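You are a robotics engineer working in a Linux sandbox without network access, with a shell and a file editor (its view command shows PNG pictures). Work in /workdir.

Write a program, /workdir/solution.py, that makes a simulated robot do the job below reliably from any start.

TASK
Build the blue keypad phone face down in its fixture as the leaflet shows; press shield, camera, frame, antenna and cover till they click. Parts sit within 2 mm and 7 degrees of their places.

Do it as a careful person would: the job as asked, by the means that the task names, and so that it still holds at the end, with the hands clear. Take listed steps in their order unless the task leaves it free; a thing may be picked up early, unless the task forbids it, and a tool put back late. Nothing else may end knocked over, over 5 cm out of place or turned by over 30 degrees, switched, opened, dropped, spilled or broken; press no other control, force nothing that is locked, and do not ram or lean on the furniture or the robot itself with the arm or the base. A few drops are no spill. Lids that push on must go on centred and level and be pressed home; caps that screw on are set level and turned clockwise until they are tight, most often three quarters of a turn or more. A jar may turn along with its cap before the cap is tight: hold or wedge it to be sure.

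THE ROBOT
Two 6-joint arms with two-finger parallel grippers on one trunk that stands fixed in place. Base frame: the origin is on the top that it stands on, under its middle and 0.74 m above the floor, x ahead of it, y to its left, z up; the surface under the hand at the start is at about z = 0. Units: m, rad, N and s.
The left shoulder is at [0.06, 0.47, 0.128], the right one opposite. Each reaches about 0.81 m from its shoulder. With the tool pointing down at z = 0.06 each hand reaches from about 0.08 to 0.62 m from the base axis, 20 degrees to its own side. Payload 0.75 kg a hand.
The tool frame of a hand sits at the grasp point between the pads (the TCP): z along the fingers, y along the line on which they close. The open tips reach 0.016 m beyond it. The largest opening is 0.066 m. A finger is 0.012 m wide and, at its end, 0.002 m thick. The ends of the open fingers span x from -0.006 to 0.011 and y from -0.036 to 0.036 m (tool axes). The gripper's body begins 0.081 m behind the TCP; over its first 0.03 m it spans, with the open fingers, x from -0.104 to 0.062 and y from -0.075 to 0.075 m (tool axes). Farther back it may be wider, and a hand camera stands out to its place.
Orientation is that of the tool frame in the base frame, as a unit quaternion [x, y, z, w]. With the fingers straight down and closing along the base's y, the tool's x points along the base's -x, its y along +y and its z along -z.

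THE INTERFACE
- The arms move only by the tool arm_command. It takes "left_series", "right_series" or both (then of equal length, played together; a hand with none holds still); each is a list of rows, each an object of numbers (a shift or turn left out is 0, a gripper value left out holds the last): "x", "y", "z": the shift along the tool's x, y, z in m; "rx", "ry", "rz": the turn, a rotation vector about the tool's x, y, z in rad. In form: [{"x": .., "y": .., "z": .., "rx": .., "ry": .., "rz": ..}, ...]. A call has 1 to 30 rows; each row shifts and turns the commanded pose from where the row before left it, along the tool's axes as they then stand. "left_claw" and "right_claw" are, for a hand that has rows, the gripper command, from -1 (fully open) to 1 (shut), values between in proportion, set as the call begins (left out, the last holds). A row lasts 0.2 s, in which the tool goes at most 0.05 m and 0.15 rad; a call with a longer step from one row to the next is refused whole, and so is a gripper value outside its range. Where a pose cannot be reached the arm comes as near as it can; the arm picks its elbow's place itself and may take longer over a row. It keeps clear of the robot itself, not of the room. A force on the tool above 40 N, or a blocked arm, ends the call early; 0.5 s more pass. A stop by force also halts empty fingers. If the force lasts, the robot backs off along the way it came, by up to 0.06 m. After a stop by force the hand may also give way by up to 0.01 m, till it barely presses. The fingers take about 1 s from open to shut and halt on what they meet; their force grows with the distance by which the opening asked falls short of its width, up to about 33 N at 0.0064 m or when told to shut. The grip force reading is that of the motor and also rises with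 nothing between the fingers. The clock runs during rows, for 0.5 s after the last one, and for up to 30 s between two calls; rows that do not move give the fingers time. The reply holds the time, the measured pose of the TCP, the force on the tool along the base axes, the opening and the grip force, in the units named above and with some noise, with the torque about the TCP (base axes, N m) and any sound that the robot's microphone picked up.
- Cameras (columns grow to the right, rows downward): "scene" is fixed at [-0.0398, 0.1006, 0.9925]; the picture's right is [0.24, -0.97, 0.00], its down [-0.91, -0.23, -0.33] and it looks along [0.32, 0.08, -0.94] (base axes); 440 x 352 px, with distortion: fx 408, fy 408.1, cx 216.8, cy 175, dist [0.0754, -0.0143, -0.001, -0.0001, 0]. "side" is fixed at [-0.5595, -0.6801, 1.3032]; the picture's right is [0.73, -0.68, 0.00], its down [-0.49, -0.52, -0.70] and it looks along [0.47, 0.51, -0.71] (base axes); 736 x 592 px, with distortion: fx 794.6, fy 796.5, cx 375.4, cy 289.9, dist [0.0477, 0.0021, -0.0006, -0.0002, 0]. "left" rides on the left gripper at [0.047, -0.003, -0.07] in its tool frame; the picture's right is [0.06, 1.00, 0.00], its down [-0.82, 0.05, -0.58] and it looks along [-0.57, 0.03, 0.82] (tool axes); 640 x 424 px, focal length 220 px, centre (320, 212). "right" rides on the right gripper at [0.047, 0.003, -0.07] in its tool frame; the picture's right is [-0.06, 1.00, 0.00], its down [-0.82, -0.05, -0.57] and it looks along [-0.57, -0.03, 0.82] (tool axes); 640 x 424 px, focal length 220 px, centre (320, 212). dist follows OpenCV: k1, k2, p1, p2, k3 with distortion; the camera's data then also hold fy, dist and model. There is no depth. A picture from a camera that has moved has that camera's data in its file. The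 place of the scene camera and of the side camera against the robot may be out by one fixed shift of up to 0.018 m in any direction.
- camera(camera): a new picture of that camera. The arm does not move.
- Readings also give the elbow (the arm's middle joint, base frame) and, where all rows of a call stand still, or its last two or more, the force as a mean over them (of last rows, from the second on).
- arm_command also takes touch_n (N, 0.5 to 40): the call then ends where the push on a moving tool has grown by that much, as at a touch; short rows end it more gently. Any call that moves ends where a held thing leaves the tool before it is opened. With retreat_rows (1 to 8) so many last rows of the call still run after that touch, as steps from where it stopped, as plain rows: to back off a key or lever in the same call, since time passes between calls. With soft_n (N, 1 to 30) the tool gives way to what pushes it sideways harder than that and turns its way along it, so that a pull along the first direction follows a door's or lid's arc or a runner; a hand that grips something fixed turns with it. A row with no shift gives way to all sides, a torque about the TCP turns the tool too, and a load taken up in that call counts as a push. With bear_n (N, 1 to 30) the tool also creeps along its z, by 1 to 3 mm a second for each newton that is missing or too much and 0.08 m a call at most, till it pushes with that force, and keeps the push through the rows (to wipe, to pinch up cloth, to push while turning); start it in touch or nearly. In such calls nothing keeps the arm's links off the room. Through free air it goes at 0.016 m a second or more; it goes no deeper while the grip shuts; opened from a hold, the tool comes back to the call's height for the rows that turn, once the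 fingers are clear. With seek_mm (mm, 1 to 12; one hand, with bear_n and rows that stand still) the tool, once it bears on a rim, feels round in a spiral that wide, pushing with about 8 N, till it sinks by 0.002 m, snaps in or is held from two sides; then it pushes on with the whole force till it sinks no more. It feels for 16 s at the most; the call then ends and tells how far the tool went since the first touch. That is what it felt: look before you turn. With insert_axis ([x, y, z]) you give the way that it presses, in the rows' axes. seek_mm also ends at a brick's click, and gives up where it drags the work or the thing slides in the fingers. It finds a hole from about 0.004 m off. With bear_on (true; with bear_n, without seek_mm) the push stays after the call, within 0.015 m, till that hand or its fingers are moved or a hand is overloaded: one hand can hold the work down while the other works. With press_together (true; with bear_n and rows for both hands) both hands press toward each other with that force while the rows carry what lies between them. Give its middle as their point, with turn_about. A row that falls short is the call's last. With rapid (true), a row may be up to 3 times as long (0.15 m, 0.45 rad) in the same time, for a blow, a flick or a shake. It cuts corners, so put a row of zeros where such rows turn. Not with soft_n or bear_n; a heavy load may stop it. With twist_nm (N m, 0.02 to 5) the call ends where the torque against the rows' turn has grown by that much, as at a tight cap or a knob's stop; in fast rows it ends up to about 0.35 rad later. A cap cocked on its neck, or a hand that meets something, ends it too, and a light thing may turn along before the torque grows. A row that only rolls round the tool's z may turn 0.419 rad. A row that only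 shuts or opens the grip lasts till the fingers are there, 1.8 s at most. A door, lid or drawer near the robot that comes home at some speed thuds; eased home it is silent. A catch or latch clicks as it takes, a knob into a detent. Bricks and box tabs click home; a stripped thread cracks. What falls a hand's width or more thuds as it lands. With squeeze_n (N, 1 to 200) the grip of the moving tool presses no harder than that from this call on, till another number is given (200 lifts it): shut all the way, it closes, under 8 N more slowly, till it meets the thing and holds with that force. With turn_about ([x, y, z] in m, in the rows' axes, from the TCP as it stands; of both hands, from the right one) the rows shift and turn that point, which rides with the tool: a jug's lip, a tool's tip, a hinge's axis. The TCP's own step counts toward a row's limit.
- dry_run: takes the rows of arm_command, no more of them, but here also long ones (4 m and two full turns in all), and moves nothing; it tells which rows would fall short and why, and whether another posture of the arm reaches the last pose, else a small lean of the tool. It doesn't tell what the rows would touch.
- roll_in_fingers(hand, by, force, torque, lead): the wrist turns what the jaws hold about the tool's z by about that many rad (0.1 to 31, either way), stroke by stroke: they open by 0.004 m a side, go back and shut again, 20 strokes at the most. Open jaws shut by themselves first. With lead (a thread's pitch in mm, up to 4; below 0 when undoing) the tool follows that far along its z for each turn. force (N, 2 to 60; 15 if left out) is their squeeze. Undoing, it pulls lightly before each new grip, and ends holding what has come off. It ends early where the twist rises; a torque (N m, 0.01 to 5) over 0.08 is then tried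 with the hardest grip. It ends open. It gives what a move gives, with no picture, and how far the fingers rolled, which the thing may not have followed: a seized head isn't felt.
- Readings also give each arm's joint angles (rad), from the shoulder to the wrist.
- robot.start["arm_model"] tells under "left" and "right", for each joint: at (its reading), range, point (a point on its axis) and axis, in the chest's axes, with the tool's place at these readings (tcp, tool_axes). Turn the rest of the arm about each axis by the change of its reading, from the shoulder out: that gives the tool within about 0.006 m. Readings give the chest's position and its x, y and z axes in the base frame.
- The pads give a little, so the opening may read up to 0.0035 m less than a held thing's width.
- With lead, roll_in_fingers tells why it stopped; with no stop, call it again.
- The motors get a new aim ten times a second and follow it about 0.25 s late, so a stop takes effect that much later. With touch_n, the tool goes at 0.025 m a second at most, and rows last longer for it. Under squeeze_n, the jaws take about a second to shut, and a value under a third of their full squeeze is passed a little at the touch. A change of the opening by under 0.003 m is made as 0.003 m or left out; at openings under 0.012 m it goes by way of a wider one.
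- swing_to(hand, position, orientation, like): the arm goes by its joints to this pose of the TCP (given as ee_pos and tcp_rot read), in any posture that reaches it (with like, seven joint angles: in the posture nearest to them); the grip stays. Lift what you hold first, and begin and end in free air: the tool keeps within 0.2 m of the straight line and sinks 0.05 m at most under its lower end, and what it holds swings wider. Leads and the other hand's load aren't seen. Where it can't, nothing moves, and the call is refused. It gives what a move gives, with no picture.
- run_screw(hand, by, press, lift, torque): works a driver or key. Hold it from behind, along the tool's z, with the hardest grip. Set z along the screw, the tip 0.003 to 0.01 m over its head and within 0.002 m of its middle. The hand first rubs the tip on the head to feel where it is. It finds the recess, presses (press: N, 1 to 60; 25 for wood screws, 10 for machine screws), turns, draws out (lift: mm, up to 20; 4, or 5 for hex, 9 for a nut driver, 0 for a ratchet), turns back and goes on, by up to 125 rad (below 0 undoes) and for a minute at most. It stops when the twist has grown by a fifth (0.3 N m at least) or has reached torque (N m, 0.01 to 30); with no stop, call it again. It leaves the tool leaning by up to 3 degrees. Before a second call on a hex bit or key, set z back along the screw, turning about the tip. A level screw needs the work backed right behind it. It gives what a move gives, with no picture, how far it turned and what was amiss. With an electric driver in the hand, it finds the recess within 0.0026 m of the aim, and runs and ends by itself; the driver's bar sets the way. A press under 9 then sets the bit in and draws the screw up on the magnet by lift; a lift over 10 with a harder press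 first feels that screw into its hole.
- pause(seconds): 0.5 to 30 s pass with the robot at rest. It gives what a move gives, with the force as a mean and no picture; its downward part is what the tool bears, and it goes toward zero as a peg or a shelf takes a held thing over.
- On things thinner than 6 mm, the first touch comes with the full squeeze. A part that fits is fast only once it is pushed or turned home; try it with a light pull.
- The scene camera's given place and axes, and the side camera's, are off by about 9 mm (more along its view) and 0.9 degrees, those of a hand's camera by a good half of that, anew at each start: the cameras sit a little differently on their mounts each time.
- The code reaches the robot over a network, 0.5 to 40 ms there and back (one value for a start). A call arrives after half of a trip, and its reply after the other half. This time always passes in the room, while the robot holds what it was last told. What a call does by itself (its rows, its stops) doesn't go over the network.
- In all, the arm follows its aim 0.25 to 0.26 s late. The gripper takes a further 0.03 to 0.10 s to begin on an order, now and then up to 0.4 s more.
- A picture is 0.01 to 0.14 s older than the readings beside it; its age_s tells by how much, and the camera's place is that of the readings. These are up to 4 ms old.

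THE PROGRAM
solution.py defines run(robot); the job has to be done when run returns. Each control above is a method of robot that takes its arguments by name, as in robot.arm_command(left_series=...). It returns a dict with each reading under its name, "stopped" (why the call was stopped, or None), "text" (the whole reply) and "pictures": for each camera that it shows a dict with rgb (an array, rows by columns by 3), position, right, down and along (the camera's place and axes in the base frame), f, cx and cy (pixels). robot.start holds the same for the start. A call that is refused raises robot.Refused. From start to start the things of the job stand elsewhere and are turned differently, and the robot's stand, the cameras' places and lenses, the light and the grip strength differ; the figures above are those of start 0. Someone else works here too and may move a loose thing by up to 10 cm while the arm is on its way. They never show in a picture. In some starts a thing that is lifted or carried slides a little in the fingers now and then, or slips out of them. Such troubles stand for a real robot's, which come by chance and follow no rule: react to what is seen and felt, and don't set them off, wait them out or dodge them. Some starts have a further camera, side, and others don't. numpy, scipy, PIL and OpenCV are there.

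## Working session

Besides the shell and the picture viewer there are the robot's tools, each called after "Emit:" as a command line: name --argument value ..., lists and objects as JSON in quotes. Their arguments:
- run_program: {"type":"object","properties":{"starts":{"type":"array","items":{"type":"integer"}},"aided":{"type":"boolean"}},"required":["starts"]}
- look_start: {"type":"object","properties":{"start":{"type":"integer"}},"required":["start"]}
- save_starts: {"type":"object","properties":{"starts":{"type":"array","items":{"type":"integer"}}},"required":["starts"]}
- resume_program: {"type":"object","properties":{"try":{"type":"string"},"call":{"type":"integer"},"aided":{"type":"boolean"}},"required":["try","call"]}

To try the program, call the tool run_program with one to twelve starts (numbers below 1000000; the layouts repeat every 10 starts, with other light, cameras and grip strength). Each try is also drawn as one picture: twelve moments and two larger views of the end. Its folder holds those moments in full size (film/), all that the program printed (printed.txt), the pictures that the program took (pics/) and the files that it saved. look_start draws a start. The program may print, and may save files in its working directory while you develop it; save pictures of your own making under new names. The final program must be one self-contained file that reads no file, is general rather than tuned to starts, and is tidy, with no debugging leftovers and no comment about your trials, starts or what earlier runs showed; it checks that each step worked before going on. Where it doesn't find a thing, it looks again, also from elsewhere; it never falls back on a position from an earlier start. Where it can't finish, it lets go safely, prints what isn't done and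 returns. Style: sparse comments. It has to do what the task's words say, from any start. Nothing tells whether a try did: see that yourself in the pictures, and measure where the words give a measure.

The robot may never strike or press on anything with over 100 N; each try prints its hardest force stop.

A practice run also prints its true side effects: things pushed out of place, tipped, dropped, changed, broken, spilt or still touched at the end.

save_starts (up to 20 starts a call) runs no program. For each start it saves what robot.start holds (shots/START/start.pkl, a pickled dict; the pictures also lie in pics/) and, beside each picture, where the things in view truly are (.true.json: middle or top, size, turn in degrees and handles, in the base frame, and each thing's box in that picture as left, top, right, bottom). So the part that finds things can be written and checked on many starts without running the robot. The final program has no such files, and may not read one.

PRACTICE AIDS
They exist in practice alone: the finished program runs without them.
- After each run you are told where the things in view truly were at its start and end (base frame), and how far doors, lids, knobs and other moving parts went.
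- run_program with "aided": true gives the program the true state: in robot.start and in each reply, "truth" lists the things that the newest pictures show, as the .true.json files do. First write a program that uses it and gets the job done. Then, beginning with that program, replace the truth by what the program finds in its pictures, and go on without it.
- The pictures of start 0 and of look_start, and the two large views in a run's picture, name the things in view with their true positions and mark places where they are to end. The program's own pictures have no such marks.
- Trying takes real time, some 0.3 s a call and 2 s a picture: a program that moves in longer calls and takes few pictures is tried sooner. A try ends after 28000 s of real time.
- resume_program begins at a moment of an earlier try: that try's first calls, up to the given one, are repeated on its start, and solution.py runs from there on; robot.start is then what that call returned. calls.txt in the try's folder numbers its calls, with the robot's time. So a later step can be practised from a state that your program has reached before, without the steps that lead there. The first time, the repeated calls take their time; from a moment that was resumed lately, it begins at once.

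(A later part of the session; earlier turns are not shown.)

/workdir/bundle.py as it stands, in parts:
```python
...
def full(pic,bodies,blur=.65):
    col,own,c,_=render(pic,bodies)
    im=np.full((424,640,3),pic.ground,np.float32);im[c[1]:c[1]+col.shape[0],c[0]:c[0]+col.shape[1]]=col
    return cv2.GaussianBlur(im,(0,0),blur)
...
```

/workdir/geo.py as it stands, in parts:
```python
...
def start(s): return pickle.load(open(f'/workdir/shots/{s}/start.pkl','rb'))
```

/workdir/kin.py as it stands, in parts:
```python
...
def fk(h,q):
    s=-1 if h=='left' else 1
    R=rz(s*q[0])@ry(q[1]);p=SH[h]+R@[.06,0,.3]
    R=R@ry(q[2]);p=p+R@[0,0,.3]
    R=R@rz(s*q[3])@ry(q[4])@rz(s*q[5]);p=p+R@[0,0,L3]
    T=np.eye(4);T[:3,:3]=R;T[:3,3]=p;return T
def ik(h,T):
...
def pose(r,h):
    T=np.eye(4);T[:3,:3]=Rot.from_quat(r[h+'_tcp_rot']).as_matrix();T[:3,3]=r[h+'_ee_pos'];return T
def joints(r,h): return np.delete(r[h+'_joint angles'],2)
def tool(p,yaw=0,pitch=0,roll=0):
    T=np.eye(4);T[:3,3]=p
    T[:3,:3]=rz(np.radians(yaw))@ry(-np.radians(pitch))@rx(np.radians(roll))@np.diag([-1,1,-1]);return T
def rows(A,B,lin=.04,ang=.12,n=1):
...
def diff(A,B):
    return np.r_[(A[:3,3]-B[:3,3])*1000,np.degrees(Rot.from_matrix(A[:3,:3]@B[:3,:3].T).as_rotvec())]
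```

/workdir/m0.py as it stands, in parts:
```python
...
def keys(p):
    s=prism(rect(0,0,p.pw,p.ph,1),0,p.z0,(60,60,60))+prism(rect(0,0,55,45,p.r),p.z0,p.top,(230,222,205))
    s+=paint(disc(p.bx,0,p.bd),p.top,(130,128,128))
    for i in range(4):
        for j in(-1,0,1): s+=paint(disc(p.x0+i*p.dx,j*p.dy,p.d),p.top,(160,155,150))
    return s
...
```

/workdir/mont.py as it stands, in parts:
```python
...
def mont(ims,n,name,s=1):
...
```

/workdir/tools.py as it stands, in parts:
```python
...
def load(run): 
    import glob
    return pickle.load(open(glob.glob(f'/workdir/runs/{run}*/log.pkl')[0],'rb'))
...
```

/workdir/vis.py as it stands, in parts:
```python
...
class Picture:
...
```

View /workdir/start0/pics/000_side.png

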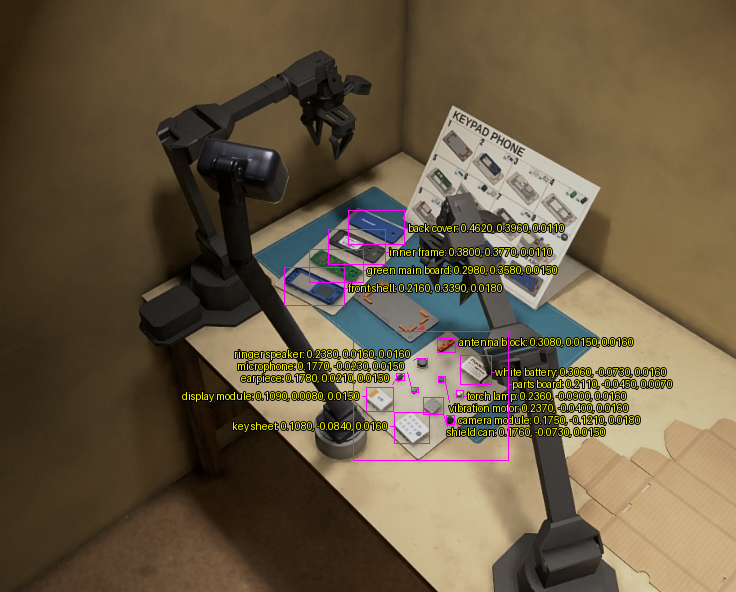

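View /workdir/start0/pics/000_scene.png

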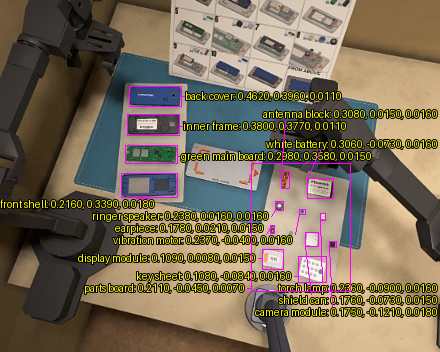

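```bash
cd /workdir; cat > t7.py <<'E'
import pickle,numpy as np
from kin import *
np.set_printoptions(precision=1,suppress=True,linewidth=220,formatter={'float':lambda x:'%5.1f'%x})
for s in (0,2,16):
    L=pickle.load(open(f'runs/008_start{s}/log.pkl','rb'))
    print(s,len(L),L[3]['r']['left_ee_pos'],L[3]['r']['left_tcp_rot'],L[3]['r']['left_joint angles'])
    if s!=2: continue
    pq=pc=None
    for l in L[:48]:
        r=l['r'];q=ik('left',pose(r,'left'));c=l['cmd'];j=joints(r,'left')
        if pq is not None: print('%-11s'%l['tag'],'dc',np.clip((c-pc)*1e3,-99,99),'dq',np.clip((q-pq)*1e3,-99,99),'c-q',(c-q)*1e3,'c-j',(c-j)*1e3)
        pq,pc=q,c
E
python t7.py
```

```text
0 171 [0.3114, 0.2336, 0.0599] [0.708, 0.706, 0.003, 0.001] [0.757, 0.106, 0.0, 2.028, -0.007, 1.005, -0.813]
2 178 [0.3101, 0.233, 0.0597] [0.708, 0.706, 0.0, -0.001] [0.757, 0.108, 0.0, 2.026, 0.0, 1.009, -0.817]
fine0_0     dc [  3.0  -0.0   8.0   6.0  -3.0  -6.0] dq [  5.6   1.2  13.4  -0.2  -8.5   0.1] c-q [  1.9   4.5   1.1  15.5  -0.4 -17.8] c-j [  1.6   4.7   2.6  15.0  -0.7 -16.2]
fine0_1     dc [ -6.3   3.2 -17.9   6.6   6.7  -8.3] dq [ -1.3   1.5  -6.8   9.5   5.5 -14.8] c-q [ -3.1   6.2 -10.1  12.6   0.9 -11.3] c-j [ -4.7   5.9  -8.4  14.6  -1.0 -12.5]
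fine0_2     dc [  1.3   2.1   3.3  -4.0  -5.7   3.0] dq [  1.1   4.1  -0.4  -0.1  -1.7   1.1] c-q [ -2.9   4.2  -6.4   8.7  -3.2  -9.4] c-j [ -1.4   3.0  -3.0   8.6  -4.7  -7.4]
fine0_3     dc [ -1.2 -19.5   0.0  -0.1  -0.8   1.1] dq [ -1.5  -4.3  -1.3   0.4  -4.5  -4.5] c-q [ -2.6 -11.0  -5.1   8.3   0.5  -3.8] c-j [ -2.6 -11.5  -3.0  10.6  -1.5  -4.3]
fine0_4     dc [  5.6  19.6   9.7  -0.0   5.1  13.7] dq [  1.3   4.3  -0.7  -0.4   8.4   5.8] c-q [  1.7   4.4   5.3   8.7  -2.9   4.1] c-j [  3.1   5.2   6.6   8.6  -3.4   5.4]
fine0.006_0 dc [ -5.4  10.3  10.3  -0.1 -24.0  -4.2] dq [ -0.1  12.3   5.0  -0.0 -17.3  -0.1] c-q [ -3.6   2.4  10.7   8.6  -9.6   0.1] c-j [ -2.4   1.5  12.9   8.5 -12.4   1.2]
fine0.006_1 dc [ -0.4 -17.6   4.2  -0.0  -5.4  -0.1] dq [  0.8  -1.9  10.7  -2.3 -12.8   3.5] c-q [ -4.8 -13.3   4.2  10.9  -2.2  -3.5] c-j [ -2.8 -15.1   7.1   8.5  -4.8   1.0]
fine0.006_2 dc [ -1.0   4.1 -17.9   4.1   5.3   0.0] dq [ -1.7   0.8  -5.1   2.4   4.3  -3.0] c-q [ -4.1  -9.9  -8.7  12.6  -1.3  -0.5] c-j [ -3.8 -11.0  -7.8  14.6  -1.5   1.0]
fine0.006_3 dc [  1.3  -4.4   3.5  -4.0  -0.7  -0.0] dq [  1.1  -1.1   0.8  -2.3  -1.7   2.4] c-q [ -3.9 -13.2  -5.9  11.0  -0.3  -2.9] c-j [ -2.4 -15.4  -2.3  10.6  -2.2   1.0]
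fine0.006_4 dc [ -1.1   4.0   0.8   4.0   1.3   0.0] dq [ -1.1   0.5  -1.4   2.4   1.0  -2.5] c-q [ -3.9  -9.6  -3.7  12.6  -0.1  -0.4] c-j [ -3.5 -11.4  -1.5  14.6  -0.9   1.0]
fine0.003_0 dc [  1.3  17.7  14.7  -4.0 -11.5   0.0] dq [ -0.7  -0.1   6.1   0.1  -8.0  -0.7] c-q [ -1.9   8.2   4.8   8.5  -3.6   0.3] c-j [ -2.3   6.4   8.2   8.7  -5.5   1.0]
fine0.003_1 dc [  4.4   3.7 -14.7   0.0   0.8  -0.3] dq [  0.2   2.2  -0.3  -0.1   0.0   0.3] c-q [  2.3   9.7  -9.6   8.6  -2.8  -0.3] c-j [  2.2   9.1  -6.6   8.7  -4.6   0.7]
fine0.003_2 dc [  0.5   2.1   3.8   0.0   0.0   0.0] dq [ -0.4   4.6  -0.4  -0.2   1.8  -0.2] c-q [  3.2   7.1  -5.4   8.8  -4.5  -0.1] c-j [  2.7   5.2  -2.8   8.7  -6.6   0.7]
fine0.003_3 dc [  0.8 -20.1   0.0  -0.2  -1.2  -0.0] dq [  0.0  -0.5  -0.5   0.1  -1.0  -0.0] c-q [  4.0 -12.4  -4.9   8.5  -4.7  -0.0] c-j [  3.5 -14.9  -2.8   8.5  -5.7  -1.3]
fine0.003_4 dc [  0.8  -0.8   0.0   0.0  -0.9  -0.0] dq [  0.7  -3.1  -2.1  -2.1  -4.8   1.9] c-q [  4.1 -10.1  -2.8  10.6  -0.7  -2.0] c-j [  4.3  -9.7  -1.8  10.5  -1.6  -1.3]
hold        dc [  0.0   0.0   0.0   0.0   0.0   0.0] dq [ -1.2  -0.9   0.8   2.5  -1.9  -2.6] c-q [  5.3  -9.2  -3.6   8.1   1.2   0.6] c-j [  4.3  -9.7  -1.8   8.5  -1.6  -1.3]
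hold        dc [  0.0   0.0   0.0   0.0   0.0   0.0] dq [  0.2  -0.4   0.1  -0.0   0.3   0.2] c-q [  5.1  -8.8  -3.8   8.1   1.0   0.4] c-j [  4.3  -9.7  -1.8   8.5  -1.6  -1.3]
away        dc [-39.0 -99.0  99.0  -8.5  99.0 -34.1] dq [-26.0 -99.0  99.0  -9.5  95.7 -21.4] c-q [ -7.9  -5.6  -0.2   9.1   6.2 -12.3] c-j [ -7.6  -6.9   2.2   9.0   5.4 -10.4]
coarse      dc [ 99.0  99.0 -99.0   0.0  -6.2  99.0] dq [ 99.0  99.0 -99.0  -0.8  -2.0  99.0] c-q [  4.8   7.0  -4.0   9.9   2.0  -2.8] c-j [  4.2   5.5  -1.1  12.0   1.1  -1.6]
fine0_0     dc [  4.0   7.9  -9.4  12.6   0.1   0.0] dq [  6.9   9.1  -0.0   3.7   0.6   2.4] c-q [  1.8   5.7 -13.5  18.8   1.5  -5.2] c-j [  1.1   4.4 -10.5  17.6   1.2  -4.6]
fine0_1     dc [ -7.5 -19.2  -2.8   4.4   1.0 -12.0] dq [ -0.9  -0.9  -7.5   4.3   5.9  -0.2] c-q [ -4.8 -12.6  -8.8  18.9  -3.3 -17.0] c-j [ -4.4 -14.8  -4.3  20.0  -4.8 -16.7]
fine0_2     dc [ -0.9  -0.9  17.0   1.4  -3.7  -3.5] dq [  0.2  -0.1   8.9   7.1  -7.5 -11.7] c-q [ -5.9 -13.5  -0.6  13.2   0.6  -8.9] c-j [ -5.3 -15.7   1.7  15.3  -1.4  -8.2]
fine0_3     dc [ -1.0  -0.9 -16.1 -20.8   1.5  19.9] dq [ -3.9  -0.9  -4.7 -16.4   3.4   9.7] c-q [ -3.1 -13.4 -12.0   8.8  -1.3   1.3] c-j [ -3.3 -14.6  -9.4   9.5  -2.0   1.8]
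fine0_4     dc [  7.9   4.8  -0.5  20.4   0.3 -16.1] dq [ -0.0  -0.5  -1.6  13.3  -1.4  -3.6] c-q [  4.8  -8.1 -10.9  16.0   0.3 -11.2] c-j [  4.5  -9.7  -7.9  17.9  -3.7 -11.4]
fine0.006_0 dc [  1.7  23.4  21.3 -13.1 -17.7   3.3] dq [  0.4   9.9   7.7  -8.9 -14.6  -0.9] c-q [  6.1   5.5   2.7  11.7  -2.7  -7.0] c-j [  6.2   4.7   3.4  11.9  -2.4  -6.1]
fine0.006_1 dc [  1.4  -4.7   1.1  13.6  -1.6   0.0] dq [  2.4   0.0   1.1   6.9  -1.9  -1.0] c-q [  5.1   0.8   2.7  18.5  -2.5  -6.0] c-j [  4.6   0.0   4.6  18.5  -4.0  -6.1]
fine0.003_0 dc [ -1.8   9.6   4.4  -2.2  -9.3   0.0] dq [  0.6   4.4   9.1   0.0 -13.5   0.6] c-q [  2.6   5.9  -1.9  16.3   1.7  -6.7] c-j [  2.8   4.6   2.0  16.3  -0.3  -6.1]
fine0.003_1 dc [ -6.3  -4.9 -14.4  -0.0   1.5   0.0] dq [ -0.8   2.5  -5.7   4.6   2.7  -1.7] c-q [ -2.9  -1.4 -10.6  11.7   0.5  -5.0] c-j [ -3.5  -2.3  -9.4  13.3   1.2  -4.1]
fine0.003_2 dc [  2.1 -13.8  11.6  -6.6   0.9  10.9] dq [  0.6  -1.1   1.3  -2.3   0.1   3.2] c-q [ -1.4 -14.2  -0.3   7.4   1.3   2.8] c-j [ -1.4 -16.1   4.2   6.7  -1.9   2.8]
fine0.003_3 dc [ -2.2  -0.7  -2.7  -1.6   0.9  -3.6] dq [ -2.5   0.9  -2.2   0.8   7.2  -0.1] c-q [ -1.2 -15.8  -0.8   4.9  -5.0  -0.7] c-j [ -0.7 -16.8  -0.5   6.1  -4.0  -0.8]
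fine0.003_4 dc [  8.4  -1.3   2.6  -2.2  -1.4  -0.1] dq [ -0.4  -1.9   0.9  -5.4  -4.5  -0.5] c-q [  7.6 -15.2   0.9   8.2  -1.8  -0.4] c-j [  7.8 -16.1   4.1   7.9  -4.3  -0.9]
hold        dc [  0.0   0.0   0.0   0.0   0.0   0.0] dq [  0.4  -0.5   0.4   0.0   0.1   0.4] c-q [  7.2 -14.7   0.5   8.2  -1.9  -0.8] c-j [  7.8 -16.1   2.1   7.9  -2.3  -0.9]
hold        dc [  0.0   0.0   0.0   0.0   0.0   0.0] dq [  0.2  -1.7   2.2  -0.3  -2.5   0.3] c-q [  7.1 -13.0  -1.7   8.5   0.6  -1.1] c-j [  5.8 -16.1   2.1   8.9  -2.3  -0.9]
away        dc [-62.4  57.6 -99.0  -5.9  99.0 -55.6] dq [-46.1  34.2 -99.0  -7.8  99.0 -46.5] c-q [ -9.3  10.4 -19.4  10.4   4.3 -10.2] c-j [ -8.7   8.5 -16.1  12.0   2.2 -10.5]
coarse      dc [ 99.0  90.6 -30.8   0.0 -59.8  99.0] dq [ 99.0  95.7 -52.1  -1.2 -50.5  99.0] c-q [ -0.8   5.4   1.9  11.5  -5.1   1.6] c-j [ -1.0   3.1   5.1  12.0  -6.7   1.2]
fine0_0     dc [ -1.1   5.0   0.5  17.6  -1.4  -2.5] dq [  0.5   3.4   2.9  13.3  -6.5   2.2] c-q [ -2.4   7.0  -0.5  15.8   0.0  -3.0] c-j [ -2.1   6.1   0.7  15.6  -1.1  -3.2]
fine0_1     dc [ -0.9   1.4 -11.5 -10.6  -1.8   0.0] dq [ -0.1   3.1  -1.4  -1.4   2.6   0.4] c-q [ -3.1   5.3 -10.6   6.6  -4.4  -3.4] c-j [ -3.0   2.5  -6.8   7.0  -6.9  -3.2]
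fine0_2     dc [ -0.8 -21.4   2.5   2.5   2.4   0.0] dq [ -0.3  -0.0  -1.8  -0.4  -0.1  -2.9] c-q [ -3.6 -16.1  -6.2   9.5  -1.8  -0.5] c-j [ -3.8 -16.9  -4.3  11.5  -4.4  -3.2]
fine0_3     dc [ -0.6  -0.8   8.3   0.0  -0.7  -0.3] dq [  0.1  -3.5   4.2  -3.5   3.9   1.6] c-q [ -4.4 -13.4  -2.1  13.0  -6.5  -2.4] c-j [ -4.4 -14.6   0.0  14.5  -8.2  -3.6]
fine0_4     dc [ -0.7  21.7 -11.2   6.8  -3.5  -0.0] dq [ -0.3   3.6  -0.7   1.0  -9.2  -0.7] c-q [ -4.7   4.8 -12.6  18.8  -0.8  -1.7] c-j [ -5.1   4.1  -9.1  18.3  -1.7  -3.6]
fine0.006_0 dc [ -0.5   7.4  17.9   1.8 -13.9   0.0] dq [  0.0  10.7  -0.7   7.3  -7.2   1.3] c-q [ -5.3   1.5   5.9  13.3  -7.5  -2.9] c-j [ -5.5   0.5   8.7  15.0  -8.5  -1.6]
fine0.006_1 dc [ -0.5 -20.6   5.5 -11.9  -3.8   0.0] dq [ -0.1  -0.6   9.8  -7.3 -12.1  -1.3] c-q [ -5.6 -18.5   1.6   8.7   0.8  -1.7] c-j [ -6.0 -20.1   3.2   9.1  -1.3  -3.6]
fine0.006_2 dc [ -0.4  -2.1 -14.2   9.3   1.6   0.0] dq [ -0.5  -0.1  -7.1   0.0   7.3   2.3] c-q [ -5.5 -20.5  -5.4  18.0  -4.8  -3.9] c-j [ -6.4 -22.2  -3.9  18.5  -4.7  -3.6]
fine0.006_3 dc [  2.7  -2.0  14.2   1.8   1.0  -0.0] dq [  0.5  -3.5   4.3   2.6   0.8   2.2] c-q [ -3.3 -19.0   4.4  17.3  -4.7  -6.2] c-j [ -3.7 -20.3   7.3  19.3  -5.7  -5.6]
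fine0.006_4 dc [ -2.8  20.7   0.6  -2.2   1.8  -8.5] dq [ -1.9   0.4   1.5   5.1   1.3  -5.5] c-q [ -4.1   1.2   3.5  10.0  -4.1  -9.1] c-j [ -4.5   0.5   3.9  12.1  -3.8 -10.0]
fine0.003_0 dc [ 11.2   4.4   3.6  -6.5 -10.2   2.6] dq [  0.7   2.1   3.2  -1.2 -11.2  -0.2] c-q [  6.3   3.5   3.9   4.7  -3.1  -6.3] c-j [  6.7   0.8   7.5   5.6  -7.1  -7.4]
fine0.003_1 dc [  0.5   1.6  -2.7  -2.8  -1.7   0.0] dq [  3.7   3.2   2.6 -12.7  -1.6   2.1] c-q [  3.1   2.0  -1.4  14.6  -3.2  -8.4] c-j [  4.1  -0.5   1.7  12.9  -5.8  -7.4]
16 171 [0.3103, 0.2333, 0.0601] [0.706, 0.708, 0.001, -0.001] [0.759, 0.108, 0.0, 2.026, -0.003, 1.012, -0.808]
```

```bash
cd /workdir; cat > e7.py <<'E'
import pickle
np.set_printoptions(precision=2,suppress=True,linewidth=200)
def run(robot):
    log=[];h='left';S=dict(cmd=pose(robot.start,h))
    def send(qs,still,tag):
        R=[]
        for q in qs: T=fk(h,q);R+=rows(S['cmd'],T);S['cmd']=T
        r=robot.arm_command(left_series=R+[{}]*still)
        log.append(dict(tag=tag,cmd=ik(h,S['cmd']),r={k:v for k,v in r.items() if k.startswith(h) or k=='time'},n=len(R),still=still))
    robot.arm_command(right_series=rows(pose(robot.start,'right'),tool([.25,-.25,.2],0)))
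    q0=ik(h,tool([.31,.17,.08],-90));send([q0],2,'start')
    step=np.array([1,2,1.5,1.5,1.5,1.5])/1000;q=q0.copy()
    for sgn,n in((1,16),(-1,26),(1,26)):
        for k in range(n):
            q=q+sgn*step*[1,1,-1,1,1,1];send([q],0,'ramp')
        send([],3,'hold');send([],3,'hold')
    rng=np.random.default_rng(0);band=np.array([5,13,9,5,4,7])/1000
    for k in range(14):
        g=q0+rng.uniform(-4,4,6)/1000
        send([g+band*a*(-1)**i for i,a in enumerate(np.linspace(1.6,.3,14)) for _ in range(1+k%2)]+[g],0,'ring%d'%(k%2))
    pickle.dump(log,open('log.pkl','wb'))
E
cat kin.py e7.py > solution.py
```

```text
(no output)
```

Emit:
run_program --starts '[2,16]' --aided true

```text
start 2: the program ran to its end; ended at 130 s after 90 calls; force stops 0; side effects: none; picture: runs/009_start2/film.png
truly, at the start (base frame, m): front shell middle [0.231, 0.444, 0.018], turned -89.0 degrees; green main board middle [0.315, 0.442, 0.015], turned -93.0 degrees; display module middle [0.159, -0.067, 0.015], turned -74.0 degrees; key sheet middle [0.18, -0.156, 0.016], turned -80.0 degrees; earpiece middle [0.222, -0.038, 0.015], turned -77.0 degrees; microphone middle [0.232, -0.081, 0.015], turned -77.0 degrees; ringer speaker middle [0.281, -0.028, 0.016], turned -77.0 degrees; vibration motor middle [0.294, -0.083, 0.016], turned -77.0 degrees; torch lamp middle [0.305, -0.131, 0.016], turned -77.0 degrees; white battery middle [0.369, -0.098, 0.016], turned -74.0 degrees; shield can middle [0.243, -0.129, 0.015], turned -73.0 degrees; camera module middle [0.254, -0.176, 0.018], turned -77.0 degrees; inner frame middle [0.399, 0.441, 0.011], turned -90.0 degrees; antenna block middle [0.349, -0.012, 0.016], turned -80.0 degrees; back cover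 middle [0.483, 0.439, 0.011], turned -92.0 degrees; parts board middle [0.27, -0.094, 0.007], turned -77.0 degrees
truly, at the end (base frame, m): front shell middle [0.231, 0.444, 0.018], turned -89.0 degrees; green main board middle [0.315, 0.442, 0.015], turned -93.0 degrees; display module middle [0.159, -0.067, 0.015], turned -74.0 degrees; key sheet middle [0.18, -0.156, 0.016], turned -80.0 degrees; earpiece middle [0.222, -0.038, 0.015], turned -77.0 degrees; microphone middle [0.232, -0.081, 0.015], turned -77.0 degrees; ringer speaker middle [0.281, -0.028, 0.016], turned -77.0 degrees; vibration motor middle [0.294, -0.083, 0.016], turned -77.0 degrees; torch lamp middle [0.305, -0.131, 0.016], turned -77.0 degrees; white battery middle [0.369, -0.098, 0.016], turned -74.0 degrees; shield can middle [0.243, -0.129, 0.015], turned -73.0 degrees; camera module middle [0.254, -0.176, 0.018], turned -77.0 degrees; inner frame middle [0.399, 0.441, 0.011], turned -90.0 degrees; antenna block middle [0.349, -0.012, 0.016], turned -80.0 degrees; back cover middle [0.483, 0.439, 0.011], turned -92.0 degrees; brown mailer left inner wall middle [0.308, -0.354, 0.002], turned to 0.0 degrees (shut 90.0, open 0.0)
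truly, parts that move: brown mailer left inner wall turns from 90 (shut) to 0 (open) degrees: 0 at the start, 0 to 0 on the way, 0 at the end

start 16: the program ran to its end; ended at 131 s after 90 calls; force stops 0; side effects: none; picture: runs/009_start16/film.png
truly, at the start (base frame, m): front shell middle [0.219, 0.4, 0.018], turned -98.0 degrees; green main board middle [0.302, 0.385, 0.015], turned -102.0 degrees; display module middle [0.169, 0.027, 0.015], turned -108.0 degrees; key sheet middle [0.136, -0.058, 0.016], turned -114.0 degrees; earpiece middle [0.238, 0.016, 0.015], turned -111.0 degrees; microphone middle [0.221, -0.025, 0.015], turned -111.0 degrees; ringer speaker middle [0.292, -0.01, 0.016], turned -111.0 degrees; vibration motor middle [0.271, -0.062, 0.016], turned -111.0 degrees; torch lamp middle [0.253, -0.109, 0.016], turned -111.0 degrees; white battery middle [0.325, -0.117, 0.016], turned -108.0 degrees; shield can middle [0.203, -0.072, 0.015], turned -107.0 degrees; camera module middle [0.186, -0.117, 0.018], turned -111.0 degrees; inner frame middle [0.384, 0.37, 0.011], turned -99.0 degrees; antenna block middle [0.357, -0.036, 0.016], turned -114.0 degrees; back cover middle [0.467, 0.355, 0.011], turned -101.0 degrees; brown mailer left back ear middle [0.394, -0.43, 0.002], turned to 0.0 degrees (shut 90.0, open 0.0)
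truly, at the end (base frame, m): front shell middle [0.219, 0.4, 0.018], turned -98.0 degrees; green main board middle [0.302, 0.385, 0.015], turned -102.0 degrees; display module middle [0.169, 0.027, 0.015], turned -108.0 degrees; key sheet middle [0.136, -0.058, 0.016], turned -114.0 degrees; earpiece middle [0.238, 0.016, 0.015], turned -111.0 degrees; microphone middle [0.221, -0.025, 0.015], turned -111.0 degrees; ringer speaker middle [0.292, -0.01, 0.016], turned -111.0 degrees; vibration motor middle [0.271, -0.062, 0.016], turned -111.0 degrees; torch lamp middle [0.253, -0.109, 0.016], turned -111.0 degrees; white battery middle [0.325, -0.117, 0.016], turned -108.0 degrees; shield can middle [0.203, -0.072, 0.015], turned -107.0 degrees; camera module middle [0.186, -0.117, 0.018], turned -111.0 degrees; inner frame middle [0.384, 0.37, 0.011], turned -99.0 degrees; antenna block middle [0.357, -0.036, 0.016], turned -114.0 degrees; back cover middle [0.467, 0.355, 0.011], turned -101.0 degrees; parts board middle [0.343, 0.378, 0.007], turned -100.0 degrees
truly, parts that move: brown mailer left back ear turns from 90 (shut) to 0 (open) degrees: 0 at the start, 0 to 0 on the way, 0 at the end; brown mailer left inner wall turns from 90 (shut) to 0 (open) degrees: 0 at the start, 0 to 0 on the way, 0 at the end
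```

```bash
cd /workdir; cat > plot.py <<'E'
import numpy as np,cv2
COL=[(0,0,0),(255,0,0),(0,150,0),(0,0,255),(200,120,0),(200,0,200)]
def plot(series,w=520,h=220,title=''):
    im=np.full((h,w,3),255,np.uint8);a=np.concatenate([np.ravel(s) for s in series]);lo,hi=a.min(),a.max();hi+=1e-9
    for k,s in enumerate(series):
        p=np.int32(np.c_[30+np.arange(len(s))*(w-40)/max(len(s)-1,1),h-10-(np.array(s)-lo)/(hi-lo)*(h-30)])
        cv2.polylines(im,[p],False,COL[k%6],1)
        for x in p: cv2.circle(im,tuple(x),1,COL[k%6],-1)
    cv2.putText(im,'%s  [%.1f %.1f]'%(title,lo,hi),(5,14),0,.45,(0,0,0),1);return im
E
cat > t8.py <<'E'
import pickle,numpy as np
from kin import *
from plot import *;from mont import mont
ims=[]
for j in range(6):
  for s in (2,16):
    L=pickle.load(open(f'runs/009_start{s}/log.pkl','rb'))
    c=np.array([l['cmd'] for l in L]);q=np.array([ik('left',pose(l['r'],'left')) for l in L]);jj=np.array([joints(l['r'],'left') for l in L])
    ims.append(plot([(x[:,j]-c[0,j])*1e3 for x in(c,q,jj)],700,200,f's{s} q{j+1}'))
mont(ims,2,'a')
E
python t8.py
```

```text
(no output)
```

View /workdir/v/a.png

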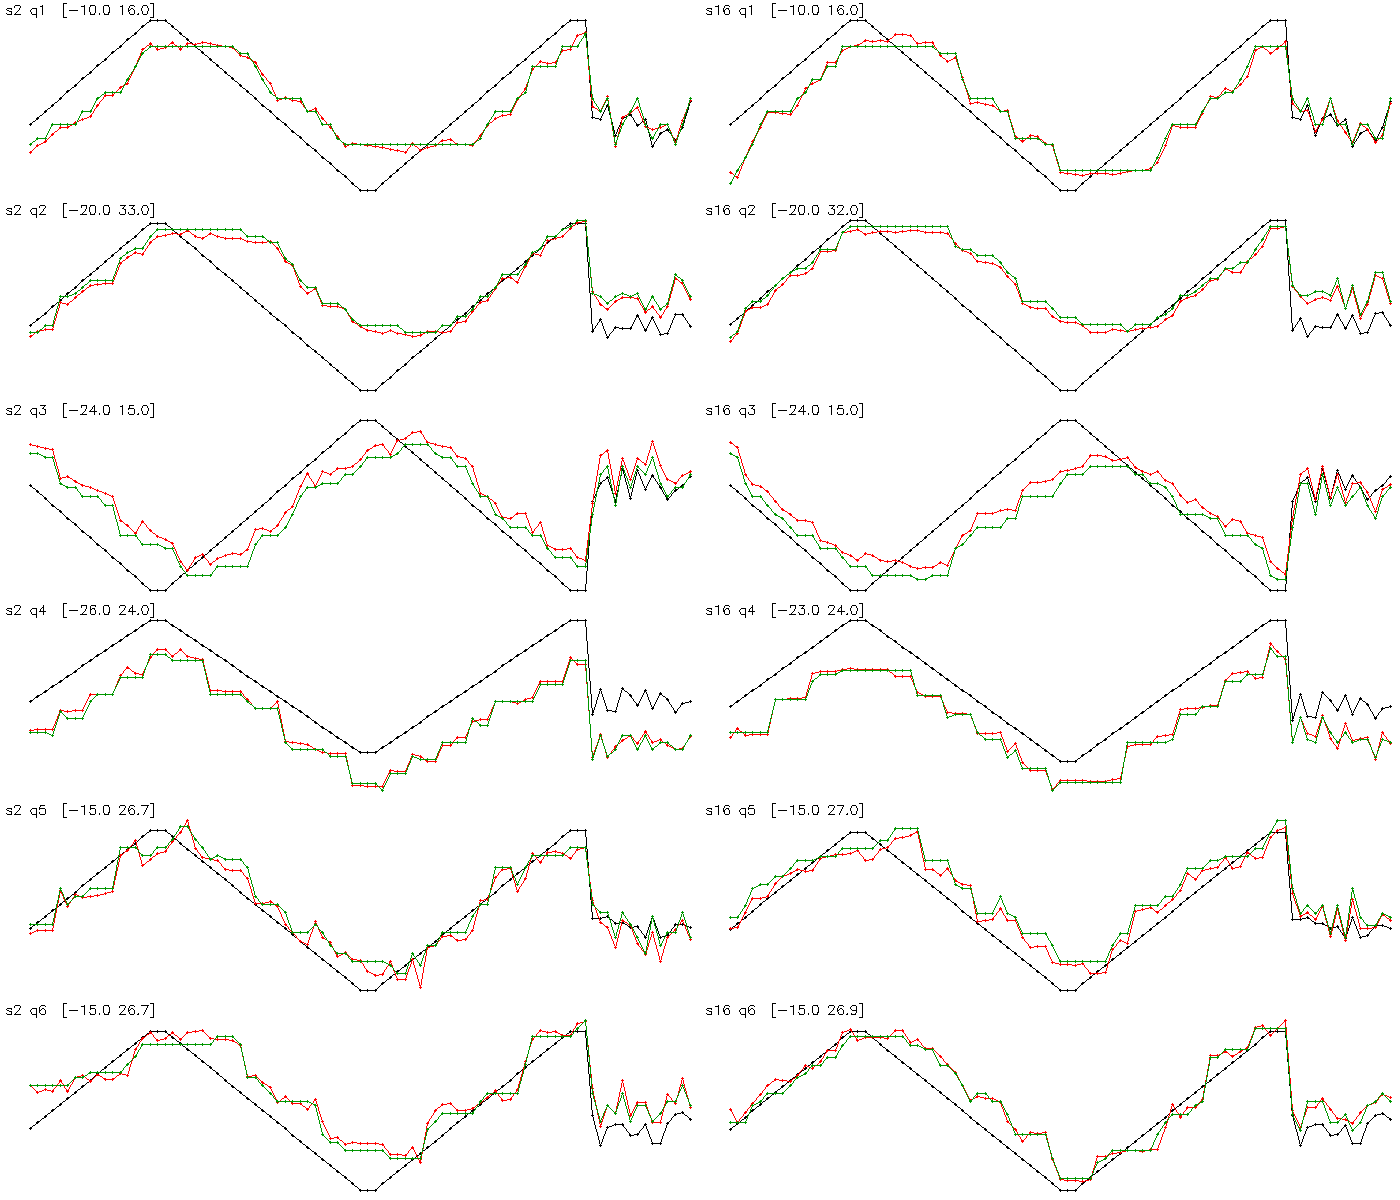

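```bash
cd /workdir; cat > t9.py <<'E'
import pickle,numpy as np
from kin import *
np.set_printoptions(precision=2,suppress=True,linewidth=220,formatter={'float':lambda x:'%6.2f'%x})
for s in (2,16):
    L=pickle.load(open(f'runs/009_start{s}/log.pkl','rb'))
    for t in('ring0','ring1'):
        e=np.array([diff(pose(l['r'],'left'),fk('left',l['cmd'])) for l in L if l['tag']==t]);print(s,t,e.mean(0),e.std(0))
        e=np.array([joints(l['r'],'left')-l['cmd'] for l in L if l['tag']==t])*1e3;print(s,t,e.mean(0),e.std(0))
    if s==2:
        for a,l in zip(L[:46],L[1:]): print(l['tag'],'%.1f'%(l['r']['time']-a['r']['time']),(joints(l['r'],'left')-joints(a['r'],'left'))*1e3,diff(pose(l['r'],'left'),pose(a['r'],'left'))[:3],diff(fk('left',l['cmd']),fk('left',a['cmd']))[:3],l['r']['left_force'])
E
python t9.py
```

```text
2 ring0 [  0.40   2.21  -4.17   0.91  -0.10   0.01] [  0.51   0.63   0.73   0.21   0.11   0.10]
2 ring0 [  1.34   9.53   0.74 -13.03   1.14   6.14] [  1.53   1.95   2.07   0.58   1.94   0.91]
2 ring1 [  1.00   2.16  -3.96   0.75  -0.16  -0.05] [  0.61   0.58   0.59   0.16   0.14   0.07]
2 ring1 [  0.03   8.96   1.21 -12.08  -1.60   4.34] [  0.95   1.90   1.30   1.49   1.85   1.56]
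ramp 0.7 [  1.00   0.00   0.00   0.00   0.00   0.00] [ -0.40  -0.20  -0.50] [ -0.45  -0.50  -0.38] [-2.6, 3.0, -0.3]
ramp 0.7 [  0.00   2.00  -1.00   0.00   0.00   0.00] [ -0.10  -0.30  -0.10] [ -0.45  -0.50  -0.38] [-2.9, 3.2, 0.0]
ramp 0.7 [  2.00   0.00   0.00  -1.00   0.00   0.00] [ -0.30  -0.30   0.00] [ -0.45  -0.50  -0.38] [-2.3, 2.6, 0.2]
ramp 0.7 [  0.00   9.00  -6.00   7.00   9.00   0.00] [ -1.20  -0.80  -1.50] [ -0.45  -0.50  -0.38] [-3.2, 3.0, 0.1]
ramp 0.7 [  0.00   0.00  -1.00  -2.00  -4.00   0.00] [  0.50  -0.40   0.10] [ -0.45  -0.50  -0.38] [-1.5, 2.0, 0.1]
ramp 0.7 [  0.00   1.00   0.00   0.00   2.00   2.00] [ -0.50   0.00  -0.50] [ -0.45  -0.49  -0.37] [-2.2, 5.3, -0.1]
ramp 0.7 [  2.00   2.00  -2.00   0.00   0.00   0.00] [  0.10  -0.40  -0.40] [ -0.45  -0.49  -0.37] [-2.6, 3.4, -1.3]
ramp 0.7 [  0.00   2.00   0.00   5.00   2.00   1.00] [ -0.80  -0.70  -0.60] [ -0.45  -0.49  -0.37] [-1.7, 4.0, -1.0]
ramp 0.8 [  2.00   0.00   0.00   2.00   0.00   0.00] [ -0.40  -0.50   0.00] [ -0.46  -0.49  -0.37] [-2.2, 2.3, -0.3]
ramp 0.7 [  1.00   0.00  -2.00   0.00   0.00   0.00] [ -0.40  -0.50   0.10] [ -0.46  -0.49  -0.37] [-2.9, 3.6, 0.2]
ramp 0.7 [  0.00   0.00   0.00   0.00   0.00   0.00] [  0.10  -0.10   0.10] [ -0.46  -0.49  -0.37] [-1.5, 2.9, 0.5]
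ramp 0.7 [  0.00   7.00  -7.00   5.00  10.00   0.00] [ -1.30  -0.70  -0.90] [ -0.46  -0.49  -0.37] [-2.8, 3.1, 0.2]
ramp 0.7 [  2.00   2.00   0.00   0.00   0.00   2.00] [ -0.50  -0.50  -0.40] [ -0.46  -0.49  -0.37] [-2.1, 4.0, 0.6]
ramp 0.7 [  2.00   1.00   0.00   0.00   0.00   2.00] [ -0.50  -0.50  -0.10] [ -0.46  -0.49  -0.37] [-0.7, 3.0, 0.0]
ramp 0.7 [  2.00   0.00  -2.00   0.00  -2.00   3.00] [ -0.50  -0.80  -0.50] [ -0.46  -0.49  -0.37] [-1.7, 2.7, 0.3]
ramp 0.8 [  1.00   4.00   0.00   7.00   0.00   0.00] [ -0.90  -0.90  -1.00] [ -0.46  -0.49  -0.37] [-1.4, 3.9, -0.4]
hold 1.1 [  0.00   2.00   0.00   0.00   2.00   0.00] [  0.00  -0.10  -0.30] [  0.00   0.00   0.00] [-2.3, 3.1, 0.0]
hold 1.1 [  0.00   0.00  -1.00   0.00   0.00   0.00] [  0.00  -0.20   0.10] [  0.00   0.00   0.00] [-2.3, 3.4, -0.1]
ramp 0.8 [  0.00   0.00   0.00  -2.00   2.00   0.00] [ -0.10   0.20   0.00] [  0.46   0.49   0.37] [-1.9, 3.9, -0.1]
ramp 0.7 [  0.00   0.00  -4.00   0.00   3.00   0.00] [  0.60  -0.70   1.20] [  0.46   0.49   0.37] [-2.4, 3.6, -0.8]
ramp 0.7 [  0.00   0.00  -2.00   0.00   0.00   0.00] [  0.00   0.00   0.10] [  0.46   0.49   0.37] [-0.9, 3.2, -0.7]
ramp 0.7 [  0.00   0.00   0.00   0.00  -3.00   0.00] [  0.50  -0.30  -0.10] [  0.46   0.49   0.37] [-1.0, -0.5, -0.7]
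ramp 0.7 [  0.00   0.00   0.00   0.00  -2.00   0.00] [  0.10  -0.20   0.00] [  0.46   0.49   0.37] [0.6, -1.0, 0.4]
ramp 0.7 [  0.00   0.00   0.00 -10.00  -3.00   0.00] [  1.80   0.50   0.00] [  0.46   0.49   0.37] [1.8, -1.4, 0.1]
ramp 0.7 [  0.00   0.00   2.00   0.00   1.00   2.00] [ -0.10   0.30   0.00] [  0.46   0.49   0.37] [0.5, -1.0, -0.4]
ramp 0.7 [  0.00   0.00   0.00   0.00  -1.00   0.00] [  0.20  -0.10   0.00] [  0.46   0.49   0.37] [1.3, -1.8, 0.0]
ramp 0.8 [  0.00   0.00   0.00   0.00   0.00   0.00] [  0.00   0.10   0.00] [  0.45   0.49   0.37] [2.4, -2.4, -0.2]
ramp 0.7 [ -1.00   0.00   0.00   0.00   0.00  -2.00] [  0.40   0.30   0.00] [  0.45   0.49   0.37] [2.4, -2.7, 0.3]
ramp 0.7 [  0.00  -2.00   0.00  -2.00  -2.00  -8.00] [  0.50   0.30   0.00] [  0.45   0.49   0.37] [1.6, -2.9, -0.7]
ramp 0.7 [ -2.00   0.00   5.00  -2.00  -7.00   0.00] [  0.40   0.70  -1.10] [  0.45   0.50   0.38] [2.5, -4.8, -1.3]
ramp 0.7 [ -2.00   0.00   2.00   0.00  -2.00  -2.00] [  0.50   0.50   0.00] [  0.45   0.50   0.38] [3.0, -4.0, -0.8]
ramp 0.7 [ -2.00  -2.00   0.00   0.00   0.00  -2.00] [  0.50   0.20   0.10] [  0.45   0.50   0.38] [3.0, -4.4, 0.4]
ramp 0.7 [ -1.00   0.00   0.00   0.00   0.00  -2.00] [  0.50   0.50   0.50] [  0.45   0.50   0.38] [2.3, -4.0, -1.1]
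ramp 0.7 [  0.00  -5.00   2.00 -10.00  -2.00   0.00] [  1.50   1.20   0.70] [  0.45   0.50   0.38] [3.1, -3.8, -0.3]
ramp 0.7 [  0.00  -2.00   3.00  -2.00  -5.00   0.00] [  0.20   0.10   0.10] [  0.44   0.50   0.38] [3.5, -3.8, -0.4]
ramp 0.7 [  0.00  -5.00   4.00   0.00   0.00   0.00] [ -0.40   0.70   1.30] [  0.44   0.50   0.38] [1.9, -3.7, -1.3]
ramp 0.8 [ -2.00  -2.00   2.00   0.00   0.00   0.00] [  0.00   0.90   0.10] [  0.44   0.50   0.38] [2.6, -3.5, -1.2]
ramp 0.7 [  0.00   0.00   0.00   0.00   2.00  -1.00] [  0.00   0.30   0.20] [  0.44   0.50   0.38] [2.3, -3.4, -1.4]
ramp 0.7 [ -2.00  -5.00   1.00   0.00  -2.00  -7.00] [  0.50   0.50   1.20] [  0.44   0.50   0.38] [2.6, -4.2, 0.4]
ramp 0.7 [  0.00   0.00   0.00  -2.00  -3.00  -2.00] [  0.70   0.00   0.30] [  0.44   0.50   0.38] [3.1, -3.0, -1.0]
ramp 0.7 [ -2.00   0.00   0.00   0.00  -2.00   0.00] [  0.60   0.20  -0.40] [  0.44   0.50   0.38] [3.5, -4.1, -1.7]
ramp 0.7 [ -1.00  -2.00   2.00   0.00   0.00  -2.00] [  0.40   0.50   0.40] [  0.43   0.50   0.38] [2.1, -3.3, -0.7]
ramp 0.7 [  0.00  -3.00   0.00  -8.00  -2.00   0.00] [  1.40   0.60   1.40] [  0.43   0.50   0.38] [2.5, -4.4, 0.0]
ramp 0.7 [  0.00  -2.00   2.00   0.00   0.00   0.00] [ -0.20   0.40   0.10] [  0.43   0.50   0.38] [2.9, -4.4, -1.1]
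hold 1.2 [  0.00   0.00   2.00   0.00   0.00   0.00] [  0.00   0.10   0.00] [  0.00   0.00   0.00] [3.3, -4.3, -0.4]
hold 1.1 [  0.00   0.00   0.00   0.00   0.00   0.00] [ -0.10   0.20  -0.20] [  0.00   0.00   0.00] [3.7, -4.1, -1.4]
16 ring0 [  0.27   1.57  -3.70   0.80   0.19   0.06] [  0.35   0.45   0.58   0.06   0.11   0.14]
16 ring0 [  0.34  11.38  -3.11  -7.74   4.71   3.99] [  1.34   1.57   1.72   1.23   1.82   1.81]
16 ring1 [  1.00   1.04  -2.69   0.60  -0.10   0.02] [  0.96   0.40   0.64   0.10   0.14   0.06]
16 ring1 [  0.89   8.53  -2.50  -9.22   1.54   4.05] [  0.96   2.31   2.08   1.74   1.99   1.00]
```

```bash
cd /workdir; cat > t10.py <<'E'
from bundle import *
import kin
for run in('003_start0','004_start0','006_start4','007_start2'):
    L=load(run);print(run,len(L))
    print([(l['tag'],l['hand'][0],round(l['r'][l['hand']+'_gripper_width']*1000,1)) for l in L])
    l=L[0];h=l['hand'];T=kin.pose(l['r'],h);T[:3,3]*=1000
    print(inv(T)@Picture(l['pic']).pose,{k:v for k,v in l['pic'].items() if k!='rgb'})
L=load('004_start0')
mont([u8(L[i]['pic']['rgb'],.55) for i in(0,2,4,6,13,14)],2,'a')
E
python t10.py; python -c "
import pickle;s=pickle.load(open('/workdir/shots/3/start.pkl','rb'));print(s.keys());print(s['text'][:1500])"
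```

```text
003_start0 54
[('antenna block', 'r', 66.1), ('white battery', 'r', 66.1), ('torch lamp', 'r', 66.1), ('vibration motor', 'r', 66.1), ('ringer speaker', 'r', 66.1), ('earpiece', 'r', 66.1), ('microphone', 'r', 66.1), ('shield can', 'r', 66.1), ('camera module', 'r', 66.1), ('key sheet', 'r', 66.1), ('display module', 'r', 66.1), ('display module', 'r', 66.1), ('microphone', 'r', 66.1), ('vibration motor', 'r', 66.1), ('antenna block', 'r', 66.1), ('white battery', 'r', 66.1), ('vibration motor', 'r', 66.1), ('shield can', 'r', 66.1), ('back cover', 'l', 66.1), ('back cover', 'l', 66.1), ('back cover', 'l', 66.1), ('inner frame', 'l', 66.1), ('inner frame', 'l', 66.1), ('inner frame', 'l', 66.1), ('green main board', 'l', 66.1), ('green main board', 'l', 66.1), ('green main board', 'l', 66.1), ('front shell', 'l', 66.1), ('front shell', 'l', 66.1), ('front shell', 'l', 66.1), ('front shell', 'l', 66.1), ('front shell', 'l', 66.1), ('front shell', 'l', 66.1), ('green main board', 'l', 66.1), ('green main board', 'l', 66.1), ('green main board', 'l', 66.1), ('inner frame', 'l', 66.1), ('inner frame', 'l', 66.1), ('inner frame', 'l', 66.1), ('back cover', 'l', 66.1), ('back cover', 'l', 66.1), ('back cover', 'l', 66.1), ('fixture', 'l', 66.1), ('fixture', 'l', 66.1), ('fixture', 'l', 66.1), ('fixture', 'l', 66.1), ('fixture', 'l', 66.1), ('leaflet', 'l', 66.1), ('leaflet', 'l', 66.1), ('leaflet', 'l', 66.1), ('leaflet', 'l', 66.1), ('leaflet', 'l', 66.1), ('leaflet', 'l', 66.1), ('leaflet', 'l', 66.1)]
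[[ -0.06  -0.82  -0.57  47.09]
 [  1.    -0.05  -0.04   2.04]
 [  0.    -0.57   0.82 -69.26]
 [  0.     0.     0.     1.  ]] {'position': array([0.31, 0.02, 0.13]), 'right': array([0.06, 1.  , 0.01]), 'down': array([ 0.81, -0.06,  0.58]), 'along': array([ 0.58, -0.03, -0.82]), 'f': 220.4, 'cx': 320.0, 'cy': 212.0, 'age_s': 0.046}
004_start0 47
[('open-1', 'l', 66.1), ('open-1', 'r', 66.1), ('open-0.5', 'l', 50.1), ('open0', 'l', 33.0), ('open0', 'r', 33.0), ('open0.5', 'l', 16.0), ('open0.7', 'l', 10.1), ('open0.8', 'l', 5.6), ('open0.9', 'l', 2.5), ('open1', 'l', 0.0), ('open1', 'r', 0.0), ('open-1', 'l', 65.5), ('open-1', 'r', 66.1), ('finger', 'r', 66.1), ('finger', 'r', 66.1), ('finger', 'r', 66.1), ('finger', 'r', 66.1), ('j0_25', 'l', 65.5), ('j0_35', 'l', 65.5), ('j0_-5', 'l', 65.5), ('j0_-30', 'l', 65.5), ('j0_-35', 'l', 65.5), ('j1_25', 'l', 65.5), ('j1_35', 'l', 65.5), ('j1_-5', 'l', 65.5), ('j1_-30', 'l', 65.5), ('j1_-35', 'l', 65.5), ('j2_25', 'l', 65.5), ('j2_35', 'l', 65.5), ('j2_-5', 'l', 65.5), ('j2_-30', 'l', 65.5), ('j2_-35', 'l', 65.5), ('j3_25', 'l', 65.5), ('j3_35', 'l', 65.5), ('j3_-5', 'l', 65.5), ('j3_-30', 'l', 65.5), ('j3_-35', 'l', 65.5), ('j4_25', 'l', 65.5), ('j4_35', 'l', 65.5), ('j4_-5', 'l', 65.5), ('j4_-30', 'l', 65.5), ('j4_-35', 'l', 65.5), ('j5_25', 'l', 65.5), ('j5_35', 'l', 65.5), ('j5_-5', 'l', 65.5), ('j5_-30', 'l', 65.5), ('j5_-35', 'l', 65.5)]
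[[  0.06  -0.82  -0.58  48.22]
 [  1.     0.05   0.03  -2.  ]
 [ -0.    -0.58   0.82 -70.13]
 [  0.     0.     0.     1.  ]] {'position': array([0.33, 0.17, 0.22]), 'right': array([1.  , 0.07, 0.  ]), 'down': array([ 0.06, -0.83,  0.55]), 'along': array([ 0.04, -0.55, -0.83]), 'f': 220.4, 'cx': 320.0, 'cy': 212.0, 'age_s': 0.03}
006_start4 38
[('front shell', 'l', 66.0), ('front shell', 'l', 66.0), ('green main board', 'l', 66.0), ('green main board', 'l', 66.0), ('inner frame', 'l', 66.0), ('inner frame', 'l', 66.0), ('back cover', 'l', 66.0), ('back cover', 'l', 66.0), ('inner frame', 'l', 66.0), ('inner frame', 'l', 66.0), ('inner frame', 'l', 65.8), ('green main board', 'l', 66.0), ('green main board', 'l', 66.0), ('green main board', 'l', 66.0), ('front shell', 'l', 66.0), ('front shell', 'l', 66.0), ('fixture', 'l', 66.0), ('fixture', 'l', 66.0), ('fixture', 'l', 66.0), ('fixture', 'l', 66.0), ('fixture', 'l', 66.0), ('fixture', 'l', 66.0), ('fixture', 'l', 66.0), ('fixture', 'l', 66.0), ('shield can', 'r', 66.0), ('shield can', 'r', 66.0), ('key sheet', 'r', 66.0), ('key sheet', 'r', 66.0), ('display module', 'r', 66.0), ('display module', 'r', 66.0), ('microphone', 'r', 66.0), ('microphone', 'r', 66.0), ('vibration motor', 'r', 66.0), ('vibration motor', 'r', 66.0), ('white battery', 'r', 66.0), ('white battery', 'r', 66.0), ('antenna block', 'r', 66.0), ('antenna block', 'r', 66.0)]
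[[  0.06  -0.82  -0.58  48.1 ]
 [  1.     0.05   0.04  -1.57]
 [ -0.    -0.58   0.82 -69.74]
 [  0.     0.     0.     1.  ]] {'position': array([0.21, 0.36, 0.13]), 'right': array([-0.18,  0.98, -0.01]), 'down': array([0.8 , 0.16, 0.58]), 'along': array([ 0.57,  0.1 , -0.81]), 'f': 220.4, 'cx': 320.0, 'cy': 212.0, 'age_s': 0.046}
007_start2 38
[('front shell', 'l', 65.9), ('front shell', 'l', 65.9), ('green main board', 'l', 65.9), ('green main board', 'l', 65.9), ('inner frame', 'l', 65.9), ('inner frame', 'l', 65.9), ('back cover', 'l', 65.9), ('back cover', 'l', 65.9), ('back cover', 'l', 65.9), ('back cover', 'l', 65.9), ('inner frame', 'l', 65.9), ('inner frame', 'l', 65.9), ('green main board', 'l', 65.9), ('green main board', 'l', 65.9), ('front shell', 'l', 65.9), ('front shell', 'l', 65.9), ('front shell', 'l', 65.9), ('green main board', 'l', 65.9), ('back cover', 'l', 65.9), ('back cover', 'l', 65.9), ('back cover', 'l', 65.9), ('inner frame', 'l', 65.9), ('inner frame', 'l', 65.9), ('green main board', 'l', 65.9), ('green main board', 'l', 65.9), ('front shell', 'l', 65.9), ('front shell', 'l', 65.9), ('fixture', 'l', 65.9), ('fixture', 'l', 65.9), ('fixture', 'l', 65.9), ('fixture', 'l', 65.9), ('fixture', 'l', 65.9), ('fixture', 'l', 65.9), ('fixture', 'l', 65.9), ('fixture', 'l', 65.9), ('fixture', 'l', 65.9), ('fixture', 'l', 65.9), ('fixture', 'l', 65.9)]
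[[  0.06  -0.82  -0.57  47.67]
 [  1.     0.05   0.04  -1.75]
 [ -0.    -0.58   0.82 -69.77]
 [  0.     0.     0.     1.  ]] {'position': array([0.2 , 0.48, 0.12]), 'right': array([-0.08,  1.  , -0.01]), 'down': array([0.81, 0.06, 0.58]), 'along': array([ 0.58,  0.04, -0.81]), 'f': 220.4, 'cx': 320.0, 'cy': 212.0, 'age_s': 0.024}
dict_keys(['stopped', 'text', 'time', 'left_ee_pos', 'left_tcp_rot', 'left_force', 'left_ft_torque', 'left_gripper_width', 'left_gripper_force', 'left_joint angles', 'left_elbow', 'right_ee_pos', 'right_tcp_rot', 'right_force', 'right_ft_torque', 'right_gripper_width', 'right_gripper_force', 'right_joint angles', 'right_elbow', 'chest position', 'chest axes', 'pictures', 'arm_model'])
time: 0.0
left_ee_pos: [0.3247, 0.3807, 0.3163]
left_tcp_rot: [0.0, 1.0, 0.004, -0.009]
left_force: [0.6, 0.2, -0.8]
left_ft_torque: [0.0, -0.01, 0.01]
left_gripper_width: 0.066
left_gripper_force: 0.0
left_joint angles: [0.326, -0.213, 0.0, 1.506, -0.002, 1.868, 0.325]
left_elbow: [0.0551, 0.4718, 0.4339]
right_ee_pos: [0.2864, -0.0041, 0.2066]
right_tcp_rot: [-0.005, 1.0, -0.011, -0.006]
right_force: [-0.7, 0.2, -0.1]
right_ft_torque: [0.02, -0.01, 0.0]
right_gripper_width: 0.066
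right_gripper_force: 0.0
right_joint angles: [1.119, 0.677, 0.0, 0.616, 0.002, 1.873, 1.108]
right_elbow: [0.163, -0.259, 0.3238]
chest position: [0.0001, 0.0001, 0.1281]
chest axes: [[1.0, 0.0, 0.0], [0.0, 1.0, 0.0], [0.0, 0.0, 1.0]]
```

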